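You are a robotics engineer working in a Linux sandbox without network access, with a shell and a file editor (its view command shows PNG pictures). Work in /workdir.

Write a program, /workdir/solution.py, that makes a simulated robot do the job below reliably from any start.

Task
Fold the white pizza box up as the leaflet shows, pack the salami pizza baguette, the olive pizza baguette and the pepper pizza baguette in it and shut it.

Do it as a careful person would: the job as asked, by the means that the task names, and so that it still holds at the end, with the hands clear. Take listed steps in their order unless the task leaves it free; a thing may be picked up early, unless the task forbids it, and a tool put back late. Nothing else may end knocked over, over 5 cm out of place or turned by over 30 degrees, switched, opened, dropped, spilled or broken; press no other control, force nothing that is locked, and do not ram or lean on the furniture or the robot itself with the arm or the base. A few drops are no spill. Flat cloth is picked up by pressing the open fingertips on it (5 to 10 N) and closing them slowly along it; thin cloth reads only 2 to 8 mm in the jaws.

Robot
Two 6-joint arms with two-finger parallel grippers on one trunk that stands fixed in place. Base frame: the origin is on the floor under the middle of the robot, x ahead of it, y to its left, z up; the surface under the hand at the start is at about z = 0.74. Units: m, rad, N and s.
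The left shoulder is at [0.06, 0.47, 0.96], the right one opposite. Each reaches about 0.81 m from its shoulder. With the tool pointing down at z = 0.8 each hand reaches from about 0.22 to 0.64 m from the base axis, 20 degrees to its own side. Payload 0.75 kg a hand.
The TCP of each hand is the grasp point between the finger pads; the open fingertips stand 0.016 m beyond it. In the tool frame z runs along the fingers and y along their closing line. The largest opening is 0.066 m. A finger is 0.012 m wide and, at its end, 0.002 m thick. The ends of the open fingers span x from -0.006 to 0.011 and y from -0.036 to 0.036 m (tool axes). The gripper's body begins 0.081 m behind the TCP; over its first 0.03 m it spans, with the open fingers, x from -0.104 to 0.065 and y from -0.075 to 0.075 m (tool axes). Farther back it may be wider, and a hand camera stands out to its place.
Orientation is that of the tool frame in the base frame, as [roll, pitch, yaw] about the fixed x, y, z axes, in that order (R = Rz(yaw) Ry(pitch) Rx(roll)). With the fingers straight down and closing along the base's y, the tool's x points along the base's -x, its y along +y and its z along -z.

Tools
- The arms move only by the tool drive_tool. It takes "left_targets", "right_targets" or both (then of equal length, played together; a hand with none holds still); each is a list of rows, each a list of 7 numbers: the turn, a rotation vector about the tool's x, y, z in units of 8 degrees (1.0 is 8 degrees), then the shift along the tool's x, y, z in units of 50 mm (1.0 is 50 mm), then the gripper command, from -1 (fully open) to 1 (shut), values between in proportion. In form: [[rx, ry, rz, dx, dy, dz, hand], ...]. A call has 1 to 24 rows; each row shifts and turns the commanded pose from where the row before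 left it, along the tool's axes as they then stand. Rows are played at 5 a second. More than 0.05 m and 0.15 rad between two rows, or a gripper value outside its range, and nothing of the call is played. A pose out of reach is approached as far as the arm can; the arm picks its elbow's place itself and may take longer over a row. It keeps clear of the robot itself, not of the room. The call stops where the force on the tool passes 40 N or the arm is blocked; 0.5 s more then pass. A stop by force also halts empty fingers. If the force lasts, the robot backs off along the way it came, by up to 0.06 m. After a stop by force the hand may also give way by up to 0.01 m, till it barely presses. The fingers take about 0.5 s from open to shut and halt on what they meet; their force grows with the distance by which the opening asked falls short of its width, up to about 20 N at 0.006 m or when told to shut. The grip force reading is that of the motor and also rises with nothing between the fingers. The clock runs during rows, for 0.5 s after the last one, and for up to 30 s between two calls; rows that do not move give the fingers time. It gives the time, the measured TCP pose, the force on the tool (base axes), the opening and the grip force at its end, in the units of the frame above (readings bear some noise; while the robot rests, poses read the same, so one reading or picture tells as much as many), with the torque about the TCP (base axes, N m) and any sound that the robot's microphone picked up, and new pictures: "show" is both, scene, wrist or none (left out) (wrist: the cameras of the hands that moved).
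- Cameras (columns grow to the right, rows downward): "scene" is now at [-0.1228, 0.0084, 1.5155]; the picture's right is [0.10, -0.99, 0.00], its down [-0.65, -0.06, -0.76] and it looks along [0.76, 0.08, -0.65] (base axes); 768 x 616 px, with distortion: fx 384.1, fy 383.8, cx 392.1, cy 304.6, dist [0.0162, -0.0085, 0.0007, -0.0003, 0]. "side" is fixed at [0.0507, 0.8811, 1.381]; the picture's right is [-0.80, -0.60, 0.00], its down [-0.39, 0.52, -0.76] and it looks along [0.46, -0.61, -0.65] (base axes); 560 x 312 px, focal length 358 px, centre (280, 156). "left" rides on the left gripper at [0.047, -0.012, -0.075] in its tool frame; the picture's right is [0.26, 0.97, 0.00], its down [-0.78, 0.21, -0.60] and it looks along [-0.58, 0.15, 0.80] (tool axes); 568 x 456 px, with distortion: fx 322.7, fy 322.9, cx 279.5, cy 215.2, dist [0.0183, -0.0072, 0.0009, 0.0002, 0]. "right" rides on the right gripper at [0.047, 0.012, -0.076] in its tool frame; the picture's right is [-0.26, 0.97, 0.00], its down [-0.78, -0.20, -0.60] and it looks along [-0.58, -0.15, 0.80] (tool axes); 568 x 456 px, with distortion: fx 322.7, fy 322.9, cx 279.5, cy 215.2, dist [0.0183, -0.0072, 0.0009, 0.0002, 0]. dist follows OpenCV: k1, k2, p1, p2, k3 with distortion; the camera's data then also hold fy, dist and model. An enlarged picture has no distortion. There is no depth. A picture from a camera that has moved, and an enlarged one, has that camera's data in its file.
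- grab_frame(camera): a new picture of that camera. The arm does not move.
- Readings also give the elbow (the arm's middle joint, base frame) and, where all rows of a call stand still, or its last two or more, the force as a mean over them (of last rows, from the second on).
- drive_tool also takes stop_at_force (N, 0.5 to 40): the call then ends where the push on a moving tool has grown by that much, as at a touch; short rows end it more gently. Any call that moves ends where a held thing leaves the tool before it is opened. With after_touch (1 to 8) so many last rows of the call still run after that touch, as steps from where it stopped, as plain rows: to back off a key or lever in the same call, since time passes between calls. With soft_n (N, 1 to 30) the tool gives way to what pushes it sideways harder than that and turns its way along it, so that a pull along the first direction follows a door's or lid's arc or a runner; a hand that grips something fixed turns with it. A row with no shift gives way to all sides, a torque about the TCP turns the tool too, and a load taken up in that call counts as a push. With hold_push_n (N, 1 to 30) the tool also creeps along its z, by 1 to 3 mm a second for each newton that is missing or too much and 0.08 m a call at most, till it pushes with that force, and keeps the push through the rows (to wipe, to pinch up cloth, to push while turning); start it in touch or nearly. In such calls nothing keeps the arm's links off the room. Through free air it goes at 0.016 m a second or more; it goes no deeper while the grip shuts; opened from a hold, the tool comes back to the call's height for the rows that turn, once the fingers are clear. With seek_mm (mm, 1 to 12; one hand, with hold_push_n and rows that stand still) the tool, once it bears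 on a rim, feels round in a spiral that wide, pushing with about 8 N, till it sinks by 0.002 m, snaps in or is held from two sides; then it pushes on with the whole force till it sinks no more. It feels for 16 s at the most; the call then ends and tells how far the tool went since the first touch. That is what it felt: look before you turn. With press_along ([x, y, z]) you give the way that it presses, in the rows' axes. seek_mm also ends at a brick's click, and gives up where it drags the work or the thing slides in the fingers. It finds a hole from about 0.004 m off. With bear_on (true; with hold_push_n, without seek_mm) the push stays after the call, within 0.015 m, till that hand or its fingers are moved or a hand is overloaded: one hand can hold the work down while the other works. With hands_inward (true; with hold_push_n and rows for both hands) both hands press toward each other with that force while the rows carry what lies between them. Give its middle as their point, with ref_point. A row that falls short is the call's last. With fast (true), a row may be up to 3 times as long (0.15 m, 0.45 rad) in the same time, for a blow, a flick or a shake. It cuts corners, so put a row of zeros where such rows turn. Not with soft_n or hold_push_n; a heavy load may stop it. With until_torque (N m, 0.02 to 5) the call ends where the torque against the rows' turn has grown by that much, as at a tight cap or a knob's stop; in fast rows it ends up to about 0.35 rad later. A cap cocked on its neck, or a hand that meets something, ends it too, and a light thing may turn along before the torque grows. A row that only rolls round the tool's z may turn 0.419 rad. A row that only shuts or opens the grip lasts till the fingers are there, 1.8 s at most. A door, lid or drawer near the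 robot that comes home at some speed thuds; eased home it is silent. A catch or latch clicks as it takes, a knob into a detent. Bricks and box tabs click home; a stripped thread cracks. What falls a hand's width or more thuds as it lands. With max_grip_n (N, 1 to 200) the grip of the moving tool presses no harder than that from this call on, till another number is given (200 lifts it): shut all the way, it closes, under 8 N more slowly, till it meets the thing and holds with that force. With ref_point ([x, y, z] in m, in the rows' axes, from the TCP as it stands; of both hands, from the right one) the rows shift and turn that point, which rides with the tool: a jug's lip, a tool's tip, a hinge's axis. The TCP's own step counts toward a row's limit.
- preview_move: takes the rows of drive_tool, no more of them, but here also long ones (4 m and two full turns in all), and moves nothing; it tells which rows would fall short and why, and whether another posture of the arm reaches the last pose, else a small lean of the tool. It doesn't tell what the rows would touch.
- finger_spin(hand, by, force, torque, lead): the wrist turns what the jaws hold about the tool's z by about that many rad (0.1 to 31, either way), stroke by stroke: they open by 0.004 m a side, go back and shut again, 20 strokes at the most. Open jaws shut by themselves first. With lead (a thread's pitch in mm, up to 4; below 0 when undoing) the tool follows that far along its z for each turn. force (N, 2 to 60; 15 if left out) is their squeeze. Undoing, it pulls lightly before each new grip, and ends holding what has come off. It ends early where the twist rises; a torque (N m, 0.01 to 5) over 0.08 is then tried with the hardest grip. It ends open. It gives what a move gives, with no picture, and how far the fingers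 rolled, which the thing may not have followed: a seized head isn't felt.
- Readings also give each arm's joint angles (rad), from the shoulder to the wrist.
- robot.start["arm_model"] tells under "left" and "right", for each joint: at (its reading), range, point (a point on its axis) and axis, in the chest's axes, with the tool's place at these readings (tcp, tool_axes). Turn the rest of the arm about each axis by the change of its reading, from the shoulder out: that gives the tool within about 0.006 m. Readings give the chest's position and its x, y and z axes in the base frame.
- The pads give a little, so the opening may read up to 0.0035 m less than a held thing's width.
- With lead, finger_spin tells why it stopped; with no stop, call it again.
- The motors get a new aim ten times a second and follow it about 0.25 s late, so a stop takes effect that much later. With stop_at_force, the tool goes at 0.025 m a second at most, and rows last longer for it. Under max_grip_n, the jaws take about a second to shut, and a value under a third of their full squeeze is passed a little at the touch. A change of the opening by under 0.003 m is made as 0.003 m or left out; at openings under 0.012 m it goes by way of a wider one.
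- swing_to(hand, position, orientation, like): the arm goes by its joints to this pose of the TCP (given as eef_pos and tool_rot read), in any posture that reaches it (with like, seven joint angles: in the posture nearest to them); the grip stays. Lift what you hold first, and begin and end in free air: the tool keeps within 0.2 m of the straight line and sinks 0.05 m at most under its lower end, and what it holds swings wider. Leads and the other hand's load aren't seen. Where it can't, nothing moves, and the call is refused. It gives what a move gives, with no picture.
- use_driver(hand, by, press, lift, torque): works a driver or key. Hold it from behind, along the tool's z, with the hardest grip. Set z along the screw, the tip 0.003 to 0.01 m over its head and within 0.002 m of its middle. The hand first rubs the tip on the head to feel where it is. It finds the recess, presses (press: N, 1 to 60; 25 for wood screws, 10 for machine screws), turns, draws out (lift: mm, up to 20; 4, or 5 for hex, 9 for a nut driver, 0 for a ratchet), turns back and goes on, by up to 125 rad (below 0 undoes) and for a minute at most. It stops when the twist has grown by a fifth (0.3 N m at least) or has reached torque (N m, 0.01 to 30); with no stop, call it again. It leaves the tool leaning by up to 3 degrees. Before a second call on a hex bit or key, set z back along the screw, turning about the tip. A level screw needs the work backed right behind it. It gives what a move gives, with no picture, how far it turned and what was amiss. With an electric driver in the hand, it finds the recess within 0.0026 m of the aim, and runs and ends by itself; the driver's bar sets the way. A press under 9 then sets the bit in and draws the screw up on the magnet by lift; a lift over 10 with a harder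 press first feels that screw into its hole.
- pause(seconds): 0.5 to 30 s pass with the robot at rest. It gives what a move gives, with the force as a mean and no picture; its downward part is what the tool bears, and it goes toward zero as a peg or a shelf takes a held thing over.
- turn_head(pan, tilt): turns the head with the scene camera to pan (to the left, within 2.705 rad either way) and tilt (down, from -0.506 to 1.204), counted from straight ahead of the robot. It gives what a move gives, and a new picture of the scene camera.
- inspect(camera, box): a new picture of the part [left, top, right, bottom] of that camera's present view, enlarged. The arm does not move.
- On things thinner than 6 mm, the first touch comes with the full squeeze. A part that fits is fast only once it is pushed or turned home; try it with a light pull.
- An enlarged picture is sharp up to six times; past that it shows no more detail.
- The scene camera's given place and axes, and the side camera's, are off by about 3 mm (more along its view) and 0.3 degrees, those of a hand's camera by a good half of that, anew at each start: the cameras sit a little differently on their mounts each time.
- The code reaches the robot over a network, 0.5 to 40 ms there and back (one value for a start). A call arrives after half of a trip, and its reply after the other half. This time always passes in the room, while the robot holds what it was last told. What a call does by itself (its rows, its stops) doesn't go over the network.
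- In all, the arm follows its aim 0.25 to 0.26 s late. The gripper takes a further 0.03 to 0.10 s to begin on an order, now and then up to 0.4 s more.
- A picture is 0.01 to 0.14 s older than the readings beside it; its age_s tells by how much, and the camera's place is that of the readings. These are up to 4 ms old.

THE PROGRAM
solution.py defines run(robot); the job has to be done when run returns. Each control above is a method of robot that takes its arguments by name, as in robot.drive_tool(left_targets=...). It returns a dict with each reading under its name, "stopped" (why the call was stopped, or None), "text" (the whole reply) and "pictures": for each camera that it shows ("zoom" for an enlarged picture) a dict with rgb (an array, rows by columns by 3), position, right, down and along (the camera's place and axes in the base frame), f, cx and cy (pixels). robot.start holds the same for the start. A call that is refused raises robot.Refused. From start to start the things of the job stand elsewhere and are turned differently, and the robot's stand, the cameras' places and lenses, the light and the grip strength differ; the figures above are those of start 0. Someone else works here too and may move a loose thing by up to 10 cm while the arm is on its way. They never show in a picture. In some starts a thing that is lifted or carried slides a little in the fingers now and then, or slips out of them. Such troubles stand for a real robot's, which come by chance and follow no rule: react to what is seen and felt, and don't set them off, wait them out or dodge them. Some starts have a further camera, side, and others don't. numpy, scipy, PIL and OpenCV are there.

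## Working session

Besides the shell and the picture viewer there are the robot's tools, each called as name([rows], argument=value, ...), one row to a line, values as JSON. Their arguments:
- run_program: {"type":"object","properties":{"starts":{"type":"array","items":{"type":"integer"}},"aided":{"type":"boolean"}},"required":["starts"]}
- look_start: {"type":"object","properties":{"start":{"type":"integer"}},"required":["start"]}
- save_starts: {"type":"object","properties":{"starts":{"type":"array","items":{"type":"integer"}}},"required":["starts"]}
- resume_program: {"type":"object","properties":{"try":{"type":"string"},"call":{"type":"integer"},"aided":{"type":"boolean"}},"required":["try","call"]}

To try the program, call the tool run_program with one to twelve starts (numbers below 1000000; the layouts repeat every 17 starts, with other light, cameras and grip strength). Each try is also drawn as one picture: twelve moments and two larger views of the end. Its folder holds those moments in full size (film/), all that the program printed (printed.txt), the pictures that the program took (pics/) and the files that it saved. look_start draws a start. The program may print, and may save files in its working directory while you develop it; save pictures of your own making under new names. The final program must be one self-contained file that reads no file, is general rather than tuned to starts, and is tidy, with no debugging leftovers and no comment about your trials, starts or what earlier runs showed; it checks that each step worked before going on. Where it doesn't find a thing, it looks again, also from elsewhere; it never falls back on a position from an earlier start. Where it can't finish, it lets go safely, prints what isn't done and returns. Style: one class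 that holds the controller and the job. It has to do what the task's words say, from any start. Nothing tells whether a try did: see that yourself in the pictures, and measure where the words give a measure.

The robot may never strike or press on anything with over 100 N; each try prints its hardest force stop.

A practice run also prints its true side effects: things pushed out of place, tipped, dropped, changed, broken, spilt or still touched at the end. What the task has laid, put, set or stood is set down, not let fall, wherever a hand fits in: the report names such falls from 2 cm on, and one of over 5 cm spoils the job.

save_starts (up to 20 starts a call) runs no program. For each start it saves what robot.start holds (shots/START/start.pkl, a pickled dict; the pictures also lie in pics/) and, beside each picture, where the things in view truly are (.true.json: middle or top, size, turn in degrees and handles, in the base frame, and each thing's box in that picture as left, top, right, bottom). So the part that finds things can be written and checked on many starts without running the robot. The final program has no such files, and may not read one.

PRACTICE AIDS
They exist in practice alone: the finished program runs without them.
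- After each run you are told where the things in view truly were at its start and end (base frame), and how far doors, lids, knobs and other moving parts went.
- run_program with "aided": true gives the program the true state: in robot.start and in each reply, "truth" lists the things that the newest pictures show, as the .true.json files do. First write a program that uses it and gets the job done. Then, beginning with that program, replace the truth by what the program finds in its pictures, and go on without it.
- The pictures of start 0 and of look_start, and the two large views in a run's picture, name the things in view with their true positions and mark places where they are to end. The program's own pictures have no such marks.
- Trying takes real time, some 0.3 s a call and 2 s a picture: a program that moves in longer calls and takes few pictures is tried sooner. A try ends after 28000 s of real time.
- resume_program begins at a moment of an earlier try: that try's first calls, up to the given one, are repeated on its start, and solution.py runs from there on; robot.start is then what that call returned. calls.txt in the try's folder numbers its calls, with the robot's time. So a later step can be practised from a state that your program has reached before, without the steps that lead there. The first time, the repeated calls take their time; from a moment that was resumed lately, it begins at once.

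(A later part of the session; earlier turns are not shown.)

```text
Trying to pack the pepper baguette: the arm was stopped: stopped in row 4 (right hand): the held thing left the tool; the commanded pose is now the measured one.
The box is folded, packed and shut.

start 211: the program ran to its end; ended at 1564 s after 619 calls; force stops 0; side effects: none; picture: runs/092_start211/film.png
truly, at the start (base frame, m): white pizza box middle [0.522, 0.278, 0.741], turned -16.0 degrees; salami pizza baguette middle [0.427, -0.048, 0.754], turned -94.0 degrees; white pizza box inside top [0.522, 0.28, 0.743], turned -16.0 degrees; olive pizza baguette middle [0.507, -0.059, 0.754], turned -96.0 degrees; pepper pizza baguette middle [0.586, -0.07, 0.754], turned -98.0 degrees; white pizza box left front ear middle [0.36, 0.186, 0.741], turned to -0.0 degrees (shut 90.0, open 0.0); white pizza box left side middle [0.396, 0.313, 0.741], turned to 0.0 degrees (shut 90.0, open 0.0); white pizza box front wall middle [0.486, 0.152, 0.741], turned to -0.0 degrees (shut 90.0, open 0.0); white pizza box wall top middle [0.479, 0.125, 0.741], turned to -0.0 degrees (shut 90.0, open 0.0); white pizza box inner wall middle [0.471, 0.098, 0.741], turned to 0.0 degrees (shut 90.0, open 0.0); white pizza box left back ear middle [0.431, 0.439, 0.741], turned to 0.0 degrees (shut 90.0, open 0.0); baking tray middle [0.507, -0.059, 0.746], turned -96.0 degrees; white pizza box back wall middle [0.557, 0.404, 0.741], turned to -0.0 degrees (shut 90.0, open 0.0); white pizza box right front ear middle [0.612, 0.115, 0.741], turned to -0.0 degrees (shut 90.0, open 0.0); white pizza box right side middle [0.648, 0.242, 0.741], turned to 0.0 degrees (shut 90.0, open 0.0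); blue t-shirt middle [0.54, -0.345, 0.779], its own corners (two of the hem, then the upper outer ends) [[0.459, -0.34, 0.746], [0.535, -0.322, 0.745], [0.557, -0.443, 0.745], [0.479, -0.272, 0.747]], the middle of its top edge [0.632, -0.398, 0.746], 17% lying open
truly, at the end (base frame, m): white pizza box middle [0.468, 0.184, 0.741], turned -1.0 degrees; salami pizza baguette middle [0.529, 0.178, 0.753], turned -95.0 degrees; white pizza box inside top [0.468, 0.186, 0.743], turned -1.0 degrees; olive pizza baguette middle [0.403, 0.18, 0.753], turned -85.0 degrees; pepper pizza baguette middle [0.463, 0.183, 0.753], turned -90.0 degrees; white pizza box left back ear middle [0.39, 0.287, 0.766], turned to 91.5 degrees (shut 90.0, open 0.0); blue t-shirt middle [0.54, -0.345, 0.779], its own corners (two of the hem, then the upper outer ends) [[0.459, -0.34, 0.746], [0.535, -0.322, 0.745], [0.557, -0.443, 0.745], [0.479, -0.272, 0.747]], the middle of its top edge [0.632, -0.398, 0.746], 17% lying open
truly, parts that move: white pizza box left front ear turns from 90 (shut) to 0 (open) degrees: -0 at the start, -9.8 to 153 on the way, 89.6 at the end; white pizza box left side turns from 90 (shut) to 0 (open) degrees: 0 at the start, 0 to 140.6 on the way, 89.4 at the end; white pizza box front wall turns from 90 (shut) to 0 (open) degrees: -0 at the start, -0.2 to 90.7 on the way, 89.4 at the end; white pizza box wall top turns from 90 (shut) to 0 (open) degrees: -0 at the start, -0.2 to 97.3 on the way, 88.9 at the end; white pizza box inner wall turns from 90 (shut) to 0 (open) degrees: 0 at the start, 0 to 109 on the way, 90.3 at the end; white pizza box left back ear turns from 90 (shut) to 0 (open) degrees: 0 at the start, -10.1 to 151.3 on the way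, 91.5 at the end; white pizza box back wall turns from 90 (shut) to 0 (open) degrees: -0 at the start, -0.8 to 90.5 on the way, 90.5 at the end; white pizza box right front ear turns from 90 (shut) to 0 (open) degrees: -0 at the start, -12.7 to 152.5 on the way, 89.6 at the end
The box is folded, packed and shut.

start 212: the program ran to its end; ended at 1570 s after 610 calls; force stops 0; side effects: none; picture: runs/092_start212/film.png
truly, at the start (base frame, m): white pizza box middle [0.473, 0.233, 0.741], turned 12.0 degrees; salami pizza baguette middle [0.404, -0.127, 0.754], turned -86.0 degrees; white pizza box inside top [0.472, 0.235, 0.743], turned 12.0 degrees; olive pizza baguette middle [0.484, -0.128, 0.754], turned -88.0 degrees; pepper pizza baguette middle [0.564, -0.129, 0.754], turned -90.0 degrees; white pizza box left side middle [0.344, 0.206, 0.741], turned to 0.0 degrees (shut 90.0, open 0.0); white pizza box left front ear middle [0.372, 0.076, 0.741], turned to -0.0 degrees (shut 90.0, open 0.0); white pizza box front wall middle [0.5, 0.105, 0.741], turned to -0.0 degrees (shut 90.0, open 0.0); white pizza box wall top middle [0.506, 0.078, 0.741], turned to -0.0 degrees (shut 90.0, open 0.0); white pizza box left back ear middle [0.317, 0.334, 0.741], turned to 0.0 degrees (shut 90.0, open 0.0); white pizza box inner wall middle [0.512, 0.051, 0.741], turned to 0.0 degrees (shut 90.0, open 0.0); baking tray middle [0.484, -0.128, 0.746], turned -88.0 degrees; white pizza box back wall middle [0.445, 0.362, 0.741], turned to -0.0 degrees (shut 90.0, open 0.0); white pizza box right side middle [0.601, 0.261, 0.741], turned to 0.0 degrees (shut 90.0, open 0.0); white pizza box right front ear middle [0.629, 0.131, 0.741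], turned to -0.0 degrees (shut 90.0, open 0.0); white pizza box right back ear middle [0.573, 0.389, 0.741], turned to 0.0 degrees (shut 90.0, open 0.0)
truly, at the end (base frame, m): white pizza box middle [0.417, 0.168, 0.741], turned -2.0 degrees; salami pizza baguette middle [0.476, 0.163, 0.753], turned -97.0 degrees; white pizza box inside top [0.417, 0.17, 0.743], turned -2.0 degrees; olive pizza baguette middle [0.351, 0.169, 0.753], turned -82.0 degrees; pepper pizza baguette middle [0.415, 0.17, 0.753], turned -91.0 degrees; blue t-shirt middle [0.49, -0.395, 0.779], its own corners (two of the hem, then the upper outer ends) [[0.409, -0.39, 0.746], [0.485, -0.372, 0.745], [0.507, -0.493, 0.745], [0.429, -0.322, 0.747]], the middle of its top edge [0.582, -0.448, 0.746], 17% lying open; white tub middle [0.481, -0.405, 0.777], turned -90.0 degrees; green shorts middle [0.476, 0.868, 0.777], its own corners (two of the hem, then the upper outer ends) [[0.424, 0.876, 0.745], [0.429, 0.759, 0.745], [0.538, 0.745, 0.747], [0.564, 0.894, 0.747]], the middle of its top edge [0.493, 0.79, 0.745], 18% lying open; red tub middle [0.476, 0.858, 0.777], turned -90.0 degrees; white pizza box left back ear middle [0.341, 0.273, 0.766], turned to 91.9 degrees (shut 90.0, open 0.0)
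truly, parts that move: white pizza box left side turns from 90 (shut) to 0 (open) degrees: 0 at the start, 0 to 141.6 on the way, 89.4 at the end; white pizza box left front ear turns from 90 (shut) to 0 (open) degrees: -0 at the start, -11.9 to 149.6 on the way, 89.6 at the end; white pizza box front wall turns from 90 (shut) to 0 (open) degrees: -0 at the start, -0.4 to 90.6 on the way, 89.4 at the end; white pizza box wall top turns from 90 (shut) to 0 (open) degrees: -0 at the start, -0.1 to 97.1 on the way, 91.3 at the end; white pizza box left back ear turns from 90 (shut) to 0 (open) degrees: 0 at the start, -12.2 to 150.6 on the way, 91.9 at the end; white pizza box inner wall turns from 90 (shut) to 0 (open) degrees: 0 at the start, 0 to 109.9 on the way, 87.9 at the end; white pizza box back wall turns from 90 (shut) to 0 (open) degrees: -0 at the start, -0.4 to 90.6 on the way, 90.5 at the end; white pizza box right side turns from 90 (shut) to 0 (open) degrees: 0 at the start, 0 to 143.5 on the way, 89.4 at the end
The box is folded, packed and shut.

start 214: the program ran to its end; ended at 1548 s after 621 calls; force stops 0; side effects: none; picture: runs/092_start214/film.png
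truly, at the start (base frame, m): white pizza box middle [0.466, 0.331, 0.741], turned -5.0 degrees; salami pizza baguette middle [0.556, -0.006, 0.754], turned 103.0 degrees; white pizza box inside top [0.466, 0.333, 0.743], turned -5.0 degrees; olive pizza baguette middle [0.477, -0.018, 0.754], turned 101.0 degrees; pepper pizza baguette middle [0.398, -0.029, 0.754], turned 99.0 degrees; baking tray middle [0.477, -0.018, 0.746], turned 101.0 degrees; white pizza box left side middle [0.335, 0.341, 0.741], turned to 0.0 degrees (shut 90.0, open 0.0); white pizza box back wall middle [0.476, 0.462, 0.741], turned to -0.0 degrees (shut 90.0, open 0.0); white pizza box front wall middle [0.456, 0.2, 0.741], turned to -0.0 degrees (shut 90.0, open 0.0); white pizza box inner wall middle [0.451, 0.145, 0.741], turned to 0.0 degrees (shut 90.0, open 0.0); white pizza box right side middle [0.597, 0.32, 0.741], turned to 0.0 degrees (shut 90.0, open 0.0); white pizza box left back ear middle [0.346, 0.472, 0.741], turned to 0.0 degrees (shut 90.0, open 0.0); white pizza box wall top middle [0.453, 0.172, 0.741], turned to -0.0 degrees (shut 90.0, open 0.0); white pizza box left front ear middle [0.325, 0.209, 0.741], turned to -0.0 degrees (shut 90.0, open 0.0); blue t-shirt middle [0.49, -0.295, 0.779], its own corners (two of the hem, then the upper outer ends) [[0.409, -0.29, 0.746], [0.485, -0.272, 0.745], [0.506, -0.393, 0.745], [0.429, -0.222, 0.747]], the middle of its top edge [0.582, -0.348, 0.746], 17% lying open; white tub middle [0.481, -0.305, 0.777], turned -90.0 degrees
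truly, at the end (base frame, m): white pizza box middle [0.412, 0.227, 0.741], turned -2.0 degrees; salami pizza baguette middle [0.472, 0.231, 0.753], turned 89.0 degrees; white pizza box inside top [0.412, 0.229, 0.743], turned -2.0 degrees; olive pizza baguette middle [0.342, 0.229, 0.753], turned 88.0 degrees; pepper pizza baguette middle [0.408, 0.226, 0.753], turned 88.0 degrees; white pizza box left back ear middle [0.337, 0.332, 0.766], turned to 92.0 degrees (shut 90.0, open 0.0); white pizza box back wall middle [0.416, 0.333, 0.766], turned to 90.5 degrees (shut 90.0, open 0.0)
truly, parts that move: white pizza box left side turns from 90 (shut) to 0 (open) degrees: 0 at the start, 0 to 141.1 on the way, 89.4 at the end; white pizza box back wall turns from 90 (shut) to 0 (open) degrees: -0 at the start, -0.6 to 90.6 on the way, 90.5 at the end; white pizza box front wall turns from 90 (shut) to 0 (open) degrees: -0 at the start, -0.1 to 90.7 on the way, 89.4 at the end; white pizza box inner wall turns from 90 (shut) to 0 (open) degrees: 0 at the start, 0 to 109.9 on the way, 94 at the end; white pizza box right side turns from 90 (shut) to 0 (open) degrees: 0 at the start, 0 to 143.7 on the way, 89.4 at the end; white pizza box left back ear turns from 90 (shut) to 0 (open) degrees: 0 at the start, -11.3 to 150.7 on the way, 92 at the end; white pizza box wall top turns from 90 (shut) to 0 (open) degrees: -0 at the start, -0.2 to 97.4 on the way, 85.2 at the end; white pizza box left front ear turns from 90 (shut) to 0 (open) degrees: -0 at the start, -11 to 160.2 on the way, 89.6 at the end
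The box is folded, packed and shut.

start 217: the program ran to its end; ended at 1543 s after 615 calls; force stops 0; side effects: none; picture: runs/092_start217/film.png
truly, at the start (base frame, m): white pizza box middle [0.509, 0.272, 0.741], turned 13.0 degrees; salami pizza baguette middle [0.413, -0.077, 0.754], turned -82.0 degrees; white pizza box inside top [0.509, 0.274, 0.743], turned 13.0 degrees; olive pizza baguette middle [0.493, -0.071, 0.754], turned -84.0 degrees; pepper pizza baguette middle [0.573, -0.065, 0.754], turned -86.0 degrees; baking tray middle [0.493, -0.071, 0.746], turned -84.0 degrees; white pizza box left side middle [0.381, 0.242, 0.741], turned to 0.0 degrees (shut 90.0, open 0.0); white pizza box left front ear middle [0.412, 0.113, 0.741], turned to -0.0 degrees (shut 90.0, open 0.0); white pizza box left back ear middle [0.351, 0.369, 0.741], turned to 0.0 degrees (shut 90.0, open 0.0); white pizza box front wall middle [0.54, 0.145, 0.741], turned to -0.0 degrees (shut 90.0, open 0.0); white pizza box back wall middle [0.478, 0.4, 0.741], turned to -0.0 degrees (shut 90.0, open 0.0); white pizza box wall top middle [0.546, 0.118, 0.741], turned to -0.0 degrees (shut 90.0, open 0.0); blue t-shirt middle [0.54, -0.345, 0.779], its own corners (two of the hem, then the upper outer ends) [[0.459, -0.34, 0.746], [0.535, -0.322, 0.745], [0.556, -0.443, 0.745], [0.479, -0.272, 0.747]], the middle of its top edge [0.632, -0.398, 0.746], 17% lying open; white pizza box inner wall middle [0.552, 0.091, 0.741], turned to 0.0 degrees (shut 90.0, open 0.0); white tub middle [0.531, -0.355, 0.777], turned -90.0 degrees; white pizza box left lid wing middle [0.33, 0.498, 0.741], turned to 0.0 degrees (shut 90.0, open 0.0)
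truly, at the end (base frame, m): white pizza box middle [0.462, 0.174, 0.741], turned -1.0 degrees; salami pizza baguette middle [0.522, 0.17, 0.753], turned -94.0 degrees; white pizza box inside top [0.462, 0.176, 0.743], turned -1.0 degrees; olive pizza baguette middle [0.399, 0.171, 0.753], turned -83.0 degrees; pepper pizza baguette middle [0.459, 0.173, 0.753], turned -91.0 degrees; blue t-shirt middle [0.54, -0.345, 0.779], its own corners (two of the hem, then the upper outer ends) [[0.459, -0.34, 0.746], [0.535, -0.322, 0.745], [0.556, -0.443, 0.745], [0.479, -0.272, 0.747]], the middle of its top edge [0.632, -0.398, 0.746], 17% lying open
truly, parts that move: white pizza box left side turns from 90 (shut) to 0 (open) degrees: 0 at the start, 0 to 141.3 on the way, 89.4 at the end; white pizza box left front ear turns from 90 (shut) to 0 (open) degrees: -0 at the start, -11.5 to 148.8 on the way, 89.6 at the end; white pizza box left back ear turns from 90 (shut) to 0 (open) degrees: 0 at the start, -11.8 to 150.6 on the way, 90.3 at the end; white pizza box front wall turns from 90 (shut) to 0 (open) degrees: -0 at the start, -0.1 to 90.6 on the way, 89.5 at the end; white pizza box back wall turns from 90 (shut) to 0 (open) degrees: -0 at the start, -0.5 to 90.6 on the way, 90.4 at the end; white pizza box wall top turns from 90 (shut) to 0 (open) degrees: -0 at the start, -0.1 to 97.3 on the way, 83.5 at the end; white pizza box inner wall turns from 90 (shut) to 0 (open) degrees: 0 at the start, 0 to 110.2 on the way, 95.6 at the end; white pizza box left lid wing turns from 90 (shut) to 0 (open) degrees: 0 at the start, 0 to 144.9 on the way, 87.8 at the end
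The box is folded, packed and shut.

start 218: the program ran to its end; ended at 1499 s after 595 calls; force stops 0; side effects: none; picture: runs/092_start218/film.png
truly, at the start (base frame, m): white pizza box middle [0.447, 0.131, 0.741], turned -8.0 degrees; salami pizza baguette middle [0.441, -0.216, 0.754], turned -86.0 degrees; white pizza box inside top [0.448, 0.133, 0.743], turned -8.0 degrees; olive pizza baguette middle [0.521, -0.216, 0.754], turned -88.0 degrees; pepper pizza baguette middle [0.601, -0.216, 0.754], turned -90.0 degrees; white pizza box left front ear middle [0.298, 0.019, 0.741], turned to -0.0 degrees (shut 90.0, open 0.0); white pizza box left side middle [0.318, 0.151, 0.741], turned to 0.0 degrees (shut 90.0, open 0.0); white pizza box front wall middle [0.428, 0.001, 0.741], turned to -0.0 degrees (shut 90.0, open 0.0); white pizza box wall top middle [0.424, -0.026, 0.741], turned to -0.0 degrees (shut 90.0, open 0.0); white pizza box inner wall middle [0.42, -0.053, 0.741], turned to 0.0 degrees (shut 90.0, open 0.0); baking tray middle [0.521, -0.216, 0.746], turned -88.0 degrees; white pizza box left back ear middle [0.337, 0.28, 0.741], turned to 0.0 degrees (shut 90.0, open 0.0); white pizza box back wall middle [0.467, 0.261, 0.741], turned to -0.0 degrees (shut 90.0, open 0.0); blue t-shirt middle [0.49, -0.495, 0.779], its own corners (two of the hem, then the upper outer ends) [[0.409, -0.49, 0.746], [0.485, -0.472, 0.745], [0.507, -0.593, 0.745], [0.429, -0.422, 0.747]], the middle of its top edge [0.582, -0.548, 0.746], 17% lying open; white pizza box right front ear middle [0.557, -0.019, 0.741], turned to -0.0 degrees (shut 90.0, open 0.0); white pizza box right side middle [0.577, 0.112, 0.741], turned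 to 0.0 degrees (shut 90.0, open 0.0)
truly, at the end (base frame, m): white pizza box middle [0.423, 0.092, 0.741], turned -3.0 degrees; salami pizza baguette middle [0.484, 0.097, 0.753], turned -83.0 degrees; white pizza box inside top [0.423, 0.094, 0.743], turned -3.0 degrees; olive pizza baguette middle [0.358, 0.095, 0.753], turned -100.0 degrees; pepper pizza baguette middle [0.421, 0.091, 0.753], turned -93.0 degrees; blue t-shirt middle [0.49, -0.495, 0.779], its own corners (two of the hem, then the upper outer ends) [[0.409, -0.49, 0.746], [0.485, -0.472, 0.745], [0.507, -0.593, 0.745], [0.429, -0.422, 0.747]], the middle of its top edge [0.582, -0.548, 0.746], 17% lying open; white tub middle [0.481, -0.505, 0.777], turned -90.0 degrees; green shorts middle [0.476, 0.768, 0.777], its own corners (two of the hem, then the upper outer ends) [[0.424, 0.776, 0.745], [0.429, 0.659, 0.745], [0.538, 0.645, 0.747], [0.564, 0.794, 0.747]], the middle of its top edge [0.493, 0.69, 0.745], 18% lying open; red tub middle [0.476, 0.758, 0.777], turned -90.0 degrees
truly, parts that move: white pizza box left front ear turns from 90 (shut) to 0 (open) degrees: -0 at the start, -11.8 to 149 on the way, 89.6 at the end; white pizza box left side turns from 90 (shut) to 0 (open) degrees: 0 at the start, 0 to 141.5 on the way, 89.4 at the end; white pizza box front wall turns from 90 (shut) to 0 (open) degrees: -0 at the start, -0.2 to 90.6 on the way, 89.4 at the end; white pizza box wall top turns from 90 (shut) to 0 (open) degrees: -0 at the start, -0.1 to 97.2 on the way, 90.9 at the end; white pizza box inner wall turns from 90 (shut) to 0 (open) degrees: 0 at the start, 0 to 109.1 on the way, 88.3 at the end; white pizza box left back ear turns from 90 (shut) to 0 (open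) degrees: 0 at the start, -12.1 to 151 on the way, 90.4 at the end; white pizza box back wall turns from 90 (shut) to 0 (open) degrees: -0 at the start, -0.2 to 90.5 on the way, 90.3 at the end; white pizza box right front ear turns from 90 (shut) to 0 (open) degrees: -0 at the start, -16.4 to 134.5 on the way, 89.6 at the end
The box is folded, packed and shut.

start 220: the program ran to its end; ended at 1656 s after 669 calls; force stops 0; side effects: none; picture: runs/092_start220/film.png
truly, at the start (base frame, m): white pizza box middle [0.447, 0.169, 0.741], turned -2.0 degrees; salami pizza baguette middle [0.464, -0.155, 0.754], turned -95.0 degrees; white pizza box inside top [0.447, 0.171, 0.743], turned -2.0 degrees; olive pizza baguette middle [0.543, -0.168, 0.754], turned -97.0 degrees; pepper pizza baguette middle [0.622, -0.181, 0.754], turned -99.0 degrees; white pizza box left front ear middle [0.312, 0.04, 0.741], turned to -0.0 degrees (shut 90.0, open 0.0); white pizza box left side middle [0.316, 0.172, 0.741], turned to 0.0 degrees (shut 90.0, open 0.0); white pizza box front wall middle [0.443, 0.038, 0.741], turned to -0.0 degrees (shut 90.0, open 0.0); white pizza box inner wall middle [0.442, -0.018, 0.741], turned to 0.0 degrees (shut 90.0, open 0.0); white pizza box wall top middle [0.443, 0.01, 0.741], turned to -0.0 degrees (shut 90.0, open 0.0); white pizza box left back ear middle [0.32, 0.303, 0.741], turned to 0.0 degrees (shut 90.0, open 0.0); baking tray middle [0.543, -0.168, 0.746], turned -97.0 degrees; white pizza box back wall middle [0.451, 0.3, 0.741], turned to -0.0 degrees (shut 90.0, open 0.0); blue t-shirt middle [0.49, -0.445, 0.779], its own corners (two of the hem, then the upper outer ends) [[0.409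, -0.44, 0.746], [0.485, -0.422, 0.745], [0.506, -0.543, 0.745], [0.429, -0.372, 0.747]], the middle of its top edge [0.582, -0.498, 0.746], 17% lying open
truly, at the end (base frame, m): white pizza box middle [0.422, 0.151, 0.741], turned -2.0 degrees; salami pizza baguette middle [0.492, 0.152, 0.753], turned -84.0 degrees; white pizza box inside top [0.422, 0.153, 0.743], turned -2.0 degrees; olive pizza baguette middle [0.365, 0.152, 0.753], turned -97.0 degrees; pepper pizza baguette middle [0.427, 0.148, 0.753], turned -93.0 degrees; blue t-shirt middle [0.49, -0.445, 0.779], its own corners (two of the hem, then the upper outer ends) [[0.409, -0.44, 0.746], [0.485, -0.422, 0.745], [0.506, -0.543, 0.745], [0.429, -0.372, 0.747]], the middle of its top edge [0.582, -0.498, 0.746], 17% lying open; white tub middle [0.481, -0.455, 0.777], turned -90.0 degrees; green shorts middle [0.477, 0.817, 0.777], its own corners (two of the hem, then the upper outer ends) [[0.425, 0.826, 0.745], [0.43, 0.709, 0.745], [0.538, 0.694, 0.747], [0.565, 0.844, 0.747]], the middle of its top edge [0.493, 0.739, 0.745], 18% lying open; red tub middle [0.476, 0.808, 0.777], turned -90.0 degrees
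truly, parts that move: white pizza box left front ear turns from 90 (shut) to 0 (open) degrees: -0 at the start, -13.1 to 151.7 on the way, 89.6 at the end; white pizza box left side turns from 90 (shut) to 0 (open) degrees: 0 at the start, 0 to 142.1 on the way, 89.3 at the end; white pizza box front wall turns from 90 (shut) to 0 (open) degrees: -0 at the start, -0.6 to 90.6 on the way, 89.4 at the end; white pizza box inner wall turns from 90 (shut) to 0 (open) degrees: 0 at the start, 0 to 110 on the way, 88.3 at the end; white pizza box wall top turns from 90 (shut) to 0 (open) degrees: -0 at the start, -0.1 to 97.2 on the way, 90.9 at the end; white pizza box left back ear turns from 90 (shut) to 0 (open) degrees: 0 at the start, -13.4 to 150.3 on the way, 90 at the end; white pizza box back wall turns from 90 (shut) to 0 (open) degrees: -0 at the start, -0.7 to 90.5 on the way, 90.5 at the end; white pizza box lid flap turns from 90 (shut) to 0 (open) degrees: 0 at the start, -29.6 to 140.9 on the way, 90.1 at the end
The box is folded, packed and shut.
```

```bash
cd /workdir; cmp job.py solution.py && echo same; sed -n '/def from_above/,/def on_panel/p' job.py; sed -n '/def from_room/,/def behind_lid/p' job.py; ls runs/092_start207/pics | grep png | sort -n | tail -50 | tr '\n' ' '
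```

```text
same
    def from_above(self, view, image, xs, ys, height):
        """An image of the view redrawn on a level grid: rows follow x and columns y."""
        points = np.stack(np.meshgrid(xs, ys, [self.state[BOX[2]] + height], indexing="ij"), -1)
        pixels = project(view.picture, self.camera(view, self.state), points[:, :, 0])
        return cv2.remap(image, pixels.astype("f4"), None, cv2.INTER_LINEAR)

    def measure_table(self, view):
        """Find the table's near edge, and how far the table is free past both ends of the blank."""
        xs, ys = np.arange(0.2, 0.7, 0.002), self.state[BOX[1]] + np.arange(-0.5, 0.7, 0.002)
        red = self.from_above(view, view.rgb[..., 0].copy(), xs, ys, 0) + 1e-3
        wood = self.from_above(view, view.wood, xs, ys, 0) > 0.5
        cells = np.stack(np.meshgrid(xs, ys, [0], indexing="ij"), -1)[:, :, 0]
        blank = cv2.dilate((panel_at(self.to_box(cells)) >= 0).astype("u1"), disc(6)) > 0
        rise = gaussian_filter1d(np.log(red), 1, 0, order=1)
        rise = (np.minimum(rise, 0.1) * (np.roll(wood, -4, 0) & ~blank)).sum(1) / (~blank).sum(1)
        rise[xs > self.state[BOX[0]] - 0.05] = 0
        peaks = (rise > 0.5 * rise.max()) & (rise >= np.roll(rise, 1)) & (rise >= np.roll(rise, -1))
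        self.edge = xs[peaks][-1]
        taken = ~(wood | blank) & (xs[:, None] > self.edge + 0.012) & (xs[:, None] < self.edge + 0.28)
        blocked, middle = taken.sum(0) > 8, self.to_room((0, 0.1, 0))[1]
        self.free = (max(ys[blocked & (ys < middle)], default=ys[0]),
                     min(ys[blocked & (ys > middle)], default=ys[-1]))

    def outlines(self, view, image, shape, middle, reach, yaws, height, cell=0.002):
        """Where the image is bright just inside a shape and dark outside: (score, point, yaw), best first."""
        grid = np.arange(-reach - shape[0], reach + shape[0], cell)
        top = self.from_above(view, image, middle[0] + grid, middle[1] + grid, height)
        span = np.arange(-round(1.3 * shape[0] / cell), round(1.3 * shape[0] / cell) + 1) * cell
        local, scores = np.stack(np.meshgrid(span, span, indexing="ij"), -1), []
        for yaw in yaws:
            distance = outside(local @ Rz(yaw)[:2, :2], shape)
            inner, outer = (np.exp(-((distance - at) / 0.003)**2) for at in (-0.003, 0.005))
            scores.append(cv2.filter2D(top, -1, (inner / inner.sum() - outer / outer.sum()).astype("f4")))
        best, near = np.max(scores, 0), np.abs(grid) <= reach
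        peaks = np.argwhere((best >= cv2.dilate(best, disc(0.03 / cell))) & near & near[:, None])
        found = [(best[i, j], vec(middle[0] + grid[i], middle[1] + grid[j], self.state[BOX[2]]),
                  yaws[np.argmax([score[i, j] for score in scores])]) for i, j in peaks]
        return sorted(found, key=lambda match: -match[0])

    def find_food(self):
        """The baguettes by kind as (point, yaw), and the tray under or beside them."""
        middle = vec(0.5, (self.free[0] + self.state[BOX[1]]) / 2 - 0.04, self.state[BOX[2]])
        view = self.food_view = self.zoom_on(middle + np.outer((-1, 1), (0, 0.12, 0)), 0.24)
        food = {}
        matches = self.outlines(view, view.sauce, SAUCE, middle, 0.32, np.arange(0, 180, 4), SAUCE_HEIGHT)
        for score, point, yaw in matches:
            spots = np.array(list(product(np.arange(-0.055, 0.055, 0.001), np.arange(-0.012, 0.012, 0.001),
                                          [SAUCE_HEIGHT])))
            pixels = project(view.picture, self.camera(view, self.state), point + spots @ Rz(yaw).T)
            red, green, blue = (sample(view.rgb[..., k], pixels) for k in range(3))
            cheese = np.mean((green > 1.3 * blue) & (red < 1.4 * green))
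            light = red / np.percentile(red, 80)
            toppings = {"salami": np.mean(red > 2 * green) / 0.48, "olive": np.mean(light < 0.35) / 0.13,
                        "pepper": np.mean((green > red) & (green > 1.3 * blue) & (light < 0.75)) / 0.15}
            if score > 0.22 and cheese > 0.1:
                food.setdefault(max(toppings, key=toppings.get), (point, yaw))
        around = self.tray[0] if self.tray else vec(0.5, self.free[0] - 0.1)
        score, *tray = self.outlines(view, 1 - view.wood, TRAY, around, 0.14, np.arange(-40, 41, 2), 0.01)[0]
        self.tray = tray if score > 0.3 else None
        if self.tray:
            self.free = tray[0][1] + np.abs(Rz(tray[1])[1, :2]) @ TRAY[:2], self.free[1]
        return food

    # ---- Holding and bending card ----

    def on_panel(self, panel, spot, angles=None):
    def from_room(self, point, tool, opening):
        return self.to_box(point), self.box_frame()[1].T @ tool, opening

    def baguette_grip(self, arm, point, yaw, pitch):
        """The open jaws round a baguette's middle, leaning along it toward the shoulder."""
        along = Rz(yaw)[:, 0] * np.sign(Rz(yaw)[:, 0] @ (point - SHOULDER[arm.name]))
        tip = point + (0, 0, TRAY_FLOOR + 0.006 + 0.004 * sind(pitch))
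        return self.from_room(tip, Rz(heading(along)) @ Ry(-pitch) @ DOWN, OPEN)

    def slot_grip(self, arm, kind, pitch, box):
        turn = rotmat((0, 0, box[3]))
        slot = box[:3] + turn @ vec(SLOTS[kind], 0, 0.002)
        return (*self.baguette_grip(arm, slot, heading(turn[:, 1]), pitch)[:2], 0.0)

    def packing_way(self, kind, point, yaw, box, margins=(0.016, 0)):
        """The arm and the least pitch with which one grip takes a baguette to its slot, if any."""
        for margin, pitch, arm in product(margins, (0, 10, 18, 26), self.arms):
            shoulder = self.to_box(SHOULDER[arm.name])
            poses = self.baguette_grip(arm, point, yaw, pitch), self.slot_grip(arm, kind, pitch, box)
            if all(self.reaches(arm, tip + margin * unit(tip - shoulder) + (0, 0, lift), tool)
                   for tip, tool, _ in poses for lift in (0, LIFT)):
                return arm, pitch
        return None

    def arrange(self, food):
        """Move the box, and the tray as little as will do, till each baguette can go to its slot."""
        room = self.tray[0][0] - self.edge - 0.06 if self.tray else 0
        shifts = product(np.linspace(0, -max(room, 0), 13), np.linspace(0, 0.14 * bool(self.tray), 15), [0])
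        for margin, shift in product((0.016, 0.004), sorted(map(np.array, shifts), key=np.linalg.norm)):
            box = vec(max(0.378, self.edge + 0.075), self.free[0] + shift[1] + 0.124, self.state[BOX[2]], 0)
            if box[1] < min(self.free[1] - 0.3, 0.29) and all(
                    self.packing_way(kind, point + shift * self.on_tray(point), yaw, box, [margin])
                    for kind, (point, yaw) in food.items()):
                self.move_box(box[:2])
                if shift.any():
                    self.drag_tray(shift)
                return
        raise RuntimeError("a baguette is out of reach")

    def move_box(self, place):
        if self.stands_at(place, 0.008):
            return
        if np.hypot(*(place - SHOULDER["right"][:2])) > 0.79 or not self.can_hold(place):
            self.fetch_box(place)
        else:
            self.hold_box(place, 0.008)
            self.release_box()

    def on_tray(self, point):
        return bool(self.tray) and outside(((point - self.tray[0]) @ Rz(self.tray[1]))[:2], TRAY) < 0

    def tray_stroke(self, shift, food):
        """The arm, its pose on a free strip of the tray's floor, and as much of a shift as it reaches."""
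        middle, yaw = self.tray
        strips = middle + np.outer(np.arange(0, -0.08, -0.001), Rz(yaw)[:, 0])
        tips = strips + np.outer((-0.032, 0.032), Rz(yaw)[:, 1])[:, None]
        room = np.min([np.full(len(strips), 0.04)]
                      + [outside(((tips - point) @ Rz(turn))[..., :2], SAUCE).min(0) for point, turn in food], 0)
        for share, strip, pitch, arm in product((1, 0.7, 0.4), strips[room > room.max() - 0.0005],
                                                (0, 8, 16, 24), self.arms[::-1]):
            poses = [self.from_room(strip + way + (0, 0, 0.012), Rz(yaw) @ Ry(-pitch) @ DOWN, 0.06)
                     for way in (0, share * shift)]
            if all(self.reaches(arm, *pose[:2]) for pose in poses):
                return arm, poses[0], share * shift
        raise RuntimeError("the tray is out of reach")

    def drag_tray(self, shift):
        """Slide the tray by two fingertips that press on its floor."""
        food = self.find_food().values()
        if not self.tray:
            raise RuntimeError("the tray can't be made out")
        middle, (arm, pose, shift) = self.tray[0], self.tray_stroke(shift, food)
        hover = moved(pose, (0, 0, 0.07))
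        self.travel(arm, self.solve(arm, *hover[:2]), hover[2])
        view = self.hand_view(arm)
        offsets = [self.side_offset(view, point, yaw, 0.012) for point, yaw in food
                   if outside(((self.to_room(pose[0]) - point) @ Rz(yaw))[:2], SAUCE) < 0.03]
        if offsets:
            pose = moved(pose, np.mean(offsets, 0) @ self.box_frame()[1])
        self.arrive(arm, moved(pose, (0, 0, 0.02)))
        self.follow(arm, [pose], stride=0.006)
        if self.height_above(arm, pose) > 0.0055:
            raise RuntimeError("a finger has landed on a baguette")
        self.drag(arm, shift, 9)
        self.park(arm)
        self.tray[0] = middle + shift / 2
        self.find_food()
        self.tray_moved = self.tray_moved + (self.tray[0] - middle if self.tray else shift)

    def sight_baguette(self, view, point, yaw):
        """Place a baguette exactly by a hand's camera."""
        matches = self.outlines(view, view.sauce, SAUCE, point, 0.03, yaw + np.arange(-12, 13), SAUCE_HEIGHT, 0.001)
        if not matches or matches[0][0] < 0.2:
            raise RuntimeError("the baguette isn't where it was")
        return matches[0][1:]

    def sight_leaning(self, view, point, yaw):
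        """Place a baguette that rests on something, by fitting both its ends along the scene camera's
        rays till its outline suits the hand's view as well. None if it lies flat."""
        spots = np.array(list(product(steps(-0.08, 0.08, 0.0055), steps(-0.03, 0.03, 0.0032))))
        inner, outer = (np.abs(outside(spots, SAUCE) - at) < 0.003 for at in (-0.003, 0.003))
        spots, weights = spots[inner | outer], (inner / inner.sum() - outer / outer.sum())[inner | outer]
        ray = unit(self.food_view.place - point)
        ends = point + (0, 0, SAUCE_HEIGHT) + 0.025 * ray + np.outer((-0.06, 0.06), Rz(yaw)[:, 0])
        spread = np.kron(np.eye(2), 0.007**2 * np.eye(3) + 0.04**2 * np.outer(ray, ray))
        for _ in range(12):
            guesses = self.random.multivariate_normal(ends.ravel(), spread, 3000).reshape(-1, 2, 3)
            along = unit(guesses[:, 1] - guesses[:, 0])
            rims = guesses.mean(1, keepdims=True) + spots @ np.stack([along, unit(np.cross((0, 0, 1), along))], 1)
            scores = sum(sample(v.sauce, project(v.picture, self.camera(v, self.state), rims)) @ weights / 2
                         for v in (self.food_view, view))
            best = guesses[np.argsort(scores)[-80:]]
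            ends, spread = best.mean(0), 1.5 * np.cov(best.reshape(-1, 6).T)
        if scores.max() < 0.3 or self.to_box(ends)[:, 2].max() < SAUCE_HEIGHT + 0.024:
            return None
        return ends.mean(0) - (0, 0, SAUCE_HEIGHT), heading(ends[1] - ends[0])

    def side_offset(self, view, point, yaw, slack):
        """How far to its side a hand's camera sees a baguette. More than the slack is a miss."""
        offset = (self.sight_baguette(view, point, yaw)[0] - point) @ Rz(yaw)[:, 1]
        if abs(offset) > slack:
            raise RuntimeError("a baguette has moved")
        return offset * Rz(yaw)[:, 1]

    def height_above(self, arm, pose):
        return self.hand(arm, self.joints(arm))[0][2] - pose[0][2]

    def descend(self, arm, pose):
        """Come straight down with empty fingers, and on by as much as the arm stays above the pose."""
        self.follow(arm, [pose], stride=0.006)
        above = self.height_above(arm, pose)
        if above > 0.003:
            self.shift(arm, (0, 0, -min(above, 0.005)), stride=0.003)

    def grasp_baguette(self, arm, point, yaw, pitch):
        hover = moved(self.baguette_grip(arm, point, yaw, pitch), (0, 0, LIFT))
        self.travel(arm, self.solve(arm, *hover[:2]), OPEN)
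        view = self.hand_view(arm)
        leaning = self.sight_leaning(view, point, yaw)
        point, yaw = leaning or self.sight_baguette(view, point, yaw)
        grip = self.baguette_grip(arm, point, yaw, pitch)
        self.arrive(arm, moved(grip, (0, 0, JUST_ABOVE)))
        if not leaning:
            self.side_offset(self.hand_view(arm), point, yaw, 0.006)
        self.descend(arm, grip)
        self.set_jaws(arm, [0] * 8, max_grip_n=4.5)
        self.follow(arm, [moved(self.hand(arm), (0, 0, 0.003))] * 5, may_stop=True)
        self.shift(arm, (0, 0, LIFT), stride=0.012)
        self.check_load(arm)

    def check_load(self, arm):
        if not 0.036 < self.width(arm) < 0.054:
            raise RuntimeError("the baguette isn't in the hand")

    def make_room(self, arm, slot):
        """Open the jaws between the two baguettes in the box, so that the third one fits there."""
        self.approach(arm, moved(slot, (0, 0, LIFT)), moved(slot, (0, 0, LIFT)))
        self.arrive(arm, moved(slot, (0, 0, JUST_ABOVE)))
        self.descend(arm, slot)
        self.set_jaws(arm, [*steps(0, 0.063, 0.005), 0.063], max_grip_n=200)
        if self.width(arm) < 0.058:
            raise RuntimeError("the baguettes don't give way")
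        self.set_jaws(arm, [0.05] * 2)
        self.shift(arm, (0, 0, LIFT), stride=0.012)

    def pack(self, kind):
        """Take one baguette from the tray and set it down in its slot."""
        self.placed.discard(kind)
        self.look()
        food = self.find_food()
        wanted = {name: food[name] for name in SLOTS if name in food and name not in self.placed}
        if kind not in wanted:
            raise RuntimeError(f"the {kind} baguette is not to be seen")
        if not all(self.packing_way(name, *at, self.state[BOX]) for name, at in wanted.items()):
            self.arrange(wanted)
            wanted = self.find_food()
        way = kind in wanted and self.packing_way(kind, *wanted[kind], self.state[BOX])
        if not way:
            raise RuntimeError(f"the {kind} baguette is out of reach")
        arm, pitch = way
        slot = self.slot_grip(arm, kind, pitch, self.state[BOX])
        if len(self.placed) == 2 and np.abs(self.to_box(wanted[kind][0])[:2]).max() > 0.16:
            self.make_room(arm, slot)
        self.grasp_baguette(arm, *wanted[kind], pitch)
        height = max(LIFT, self.hand(arm)[0][2] - slot[0][2])
        for _ in range(2):
            self.follow(arm, [moved(slot, (0, 0, height))], stride=0.015)
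            self.look()
        self.arrive(arm, moved(slot, (0, 0, JUST_ABOVE)))
        self.check_load(arm)
        self.follow(arm, [slot], stride=0.005)
        self.set_jaws(arm, [0.058] * 4, max_grip_n=200)
        self.placed.add(kind)
        self.shift(arm, (0, 0, LIFT), stride=0.012)
        self.clear_view(arm, {})

    def is_packed(self, kind):
        """Whether the baguette was set down and food, not bare card, is seen in its slot."""
        if kind not in self.placed:
            return False
        view = self.zoom_on(self.card_points(), 0.05)
        spots = self.to_room([(SLOTS[kind], y, SAUCE_HEIGHT) for y in np.arange(-0.045, 0.045, 0.001)])
        return sample(view.card, project(view.picture, self.camera(view, self.state), spots)).mean() < 0.6

    # ---- Step 9: shutting ----

    def behind_lid(self, back, lid, out=0.09, off=0.005):
442_left.png 458_zoom.png 463_zoom.png 464_zoom.png 465_zoom.png 468_zoom.png 469_right.png 477_zoom.png 481_zoom.png 487_zoom.png 488_zoom.png 491_right.png 505_zoom.png 506_zoom.png 509_left.png 513_left.png 519_zoom.png 521_zoom.png 532_zoom.png 533_zoom.png 534_zoom.png 535_zoom.png 536_scene.png 537_zoom.png 538_zoom.png 539_zoom.png 540_zoom.png 541_scene.png 542_zoom.png 543_zoom.png 544_zoom.png 545_zoom.png 546_scene.png 547_zoom.png 548_zoom.png 549_zoom.png 550_zoom.png 551_scene.png 552_zoom.png 553_zoom.png 554_zoom.png 555_zoom.png 556_scene.png 557_zoom.png 558_zoom.png 559_zoom.png 560_zoom.png 561_scene.png 562_zoom.png 563_zoom.png 
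```

View /workdir/runs/092_start207/film.png

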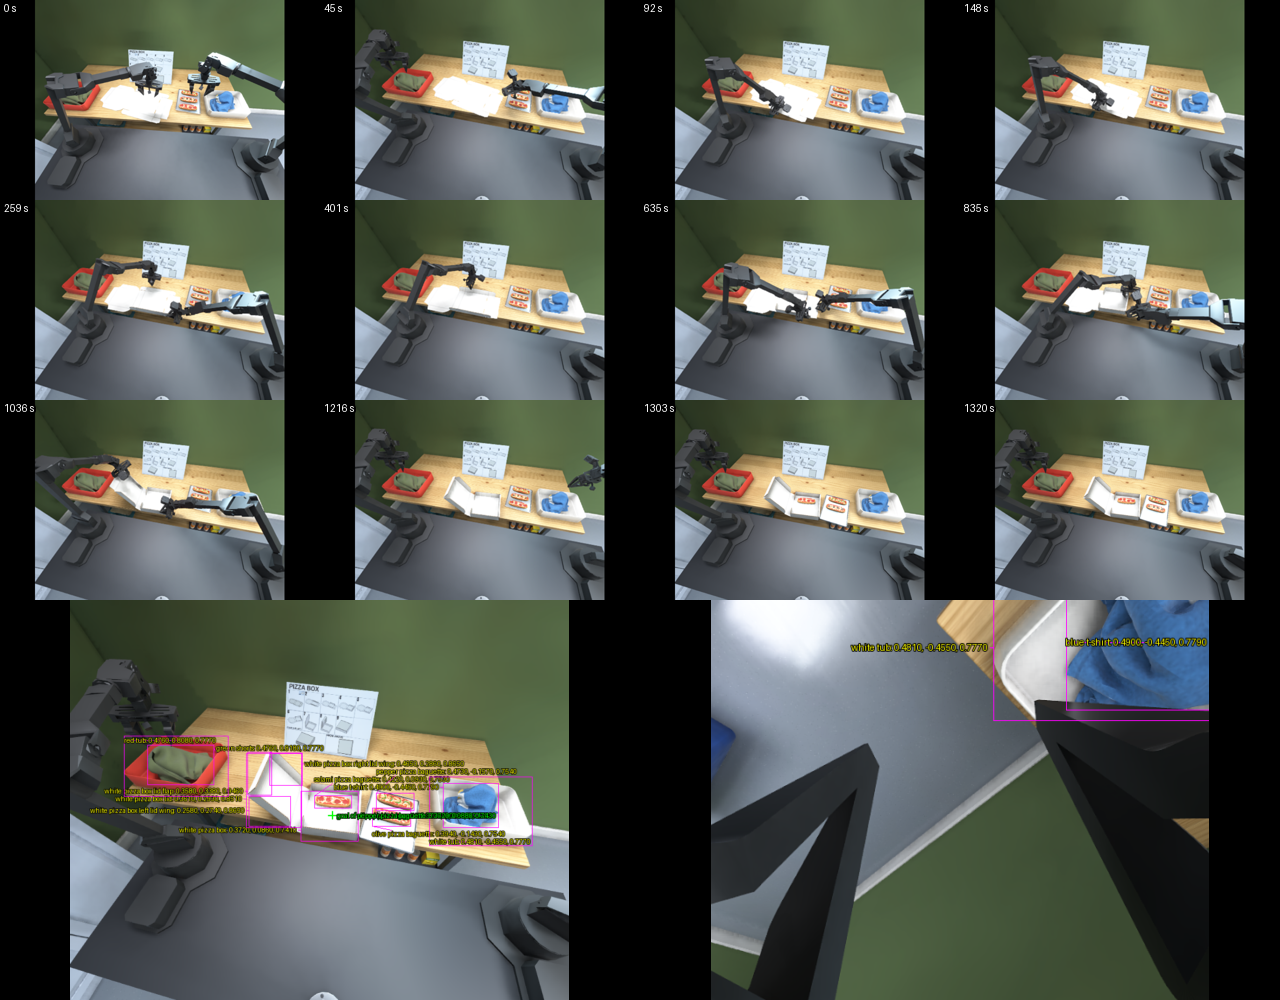

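```bash
cd /workdir; ls runs | tail -15; ls runs/092_start207/pics | sort -n | tail -40; tail -30 runs/092_start207/printed.txt
```

```text
091_start233
091_start250
091_start267
092_start204
092_start205
092_start207
092_start209
092_start211
092_start212
092_start214
092_start217
092_start218
092_start220
092_start284
092_start301
544_zoom.json
544_zoom.png
545_zoom.json
545_zoom.png
546_scene.json
546_scene.png
547_zoom.json
547_zoom.png
548_zoom.json
548_zoom.png
549_zoom.json
549_zoom.png
550_zoom.json
550_zoom.png
551_scene.json
551_scene.png
552_zoom.json
552_zoom.png
553_zoom.json
553_zoom.png
554_zoom.json
554_zoom.png
555_zoom.json
555_zoom.png
556_scene.json
556_scene.png
557_zoom.json
557_zoom.png
558_zoom.json
558_zoom.png
559_zoom.json
559_zoom.png
560_zoom.json
560_zoom.png
561_scene.json
561_scene.png
562_zoom.json
562_zoom.png
563_zoom.json
563_zoom.png
Trying to pack the olive baguette: the olive baguette is not to be seen.
Trying to pack the olive baguette: the olive baguette is not to be seen.
Trying to pack the olive baguette: the olive baguette is not to be seen.
Trying to pack the olive baguette: the olive baguette is not to be seen.
Trying to pack the olive baguette: the olive baguette is not to be seen.
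Trying to pack the olive baguette: the olive baguette is not to be seen.
Stopped: could not pack the olive baguette. Not done: pack the olive baguette, pack the pepper baguette, put the tray back, shut the lid.
```

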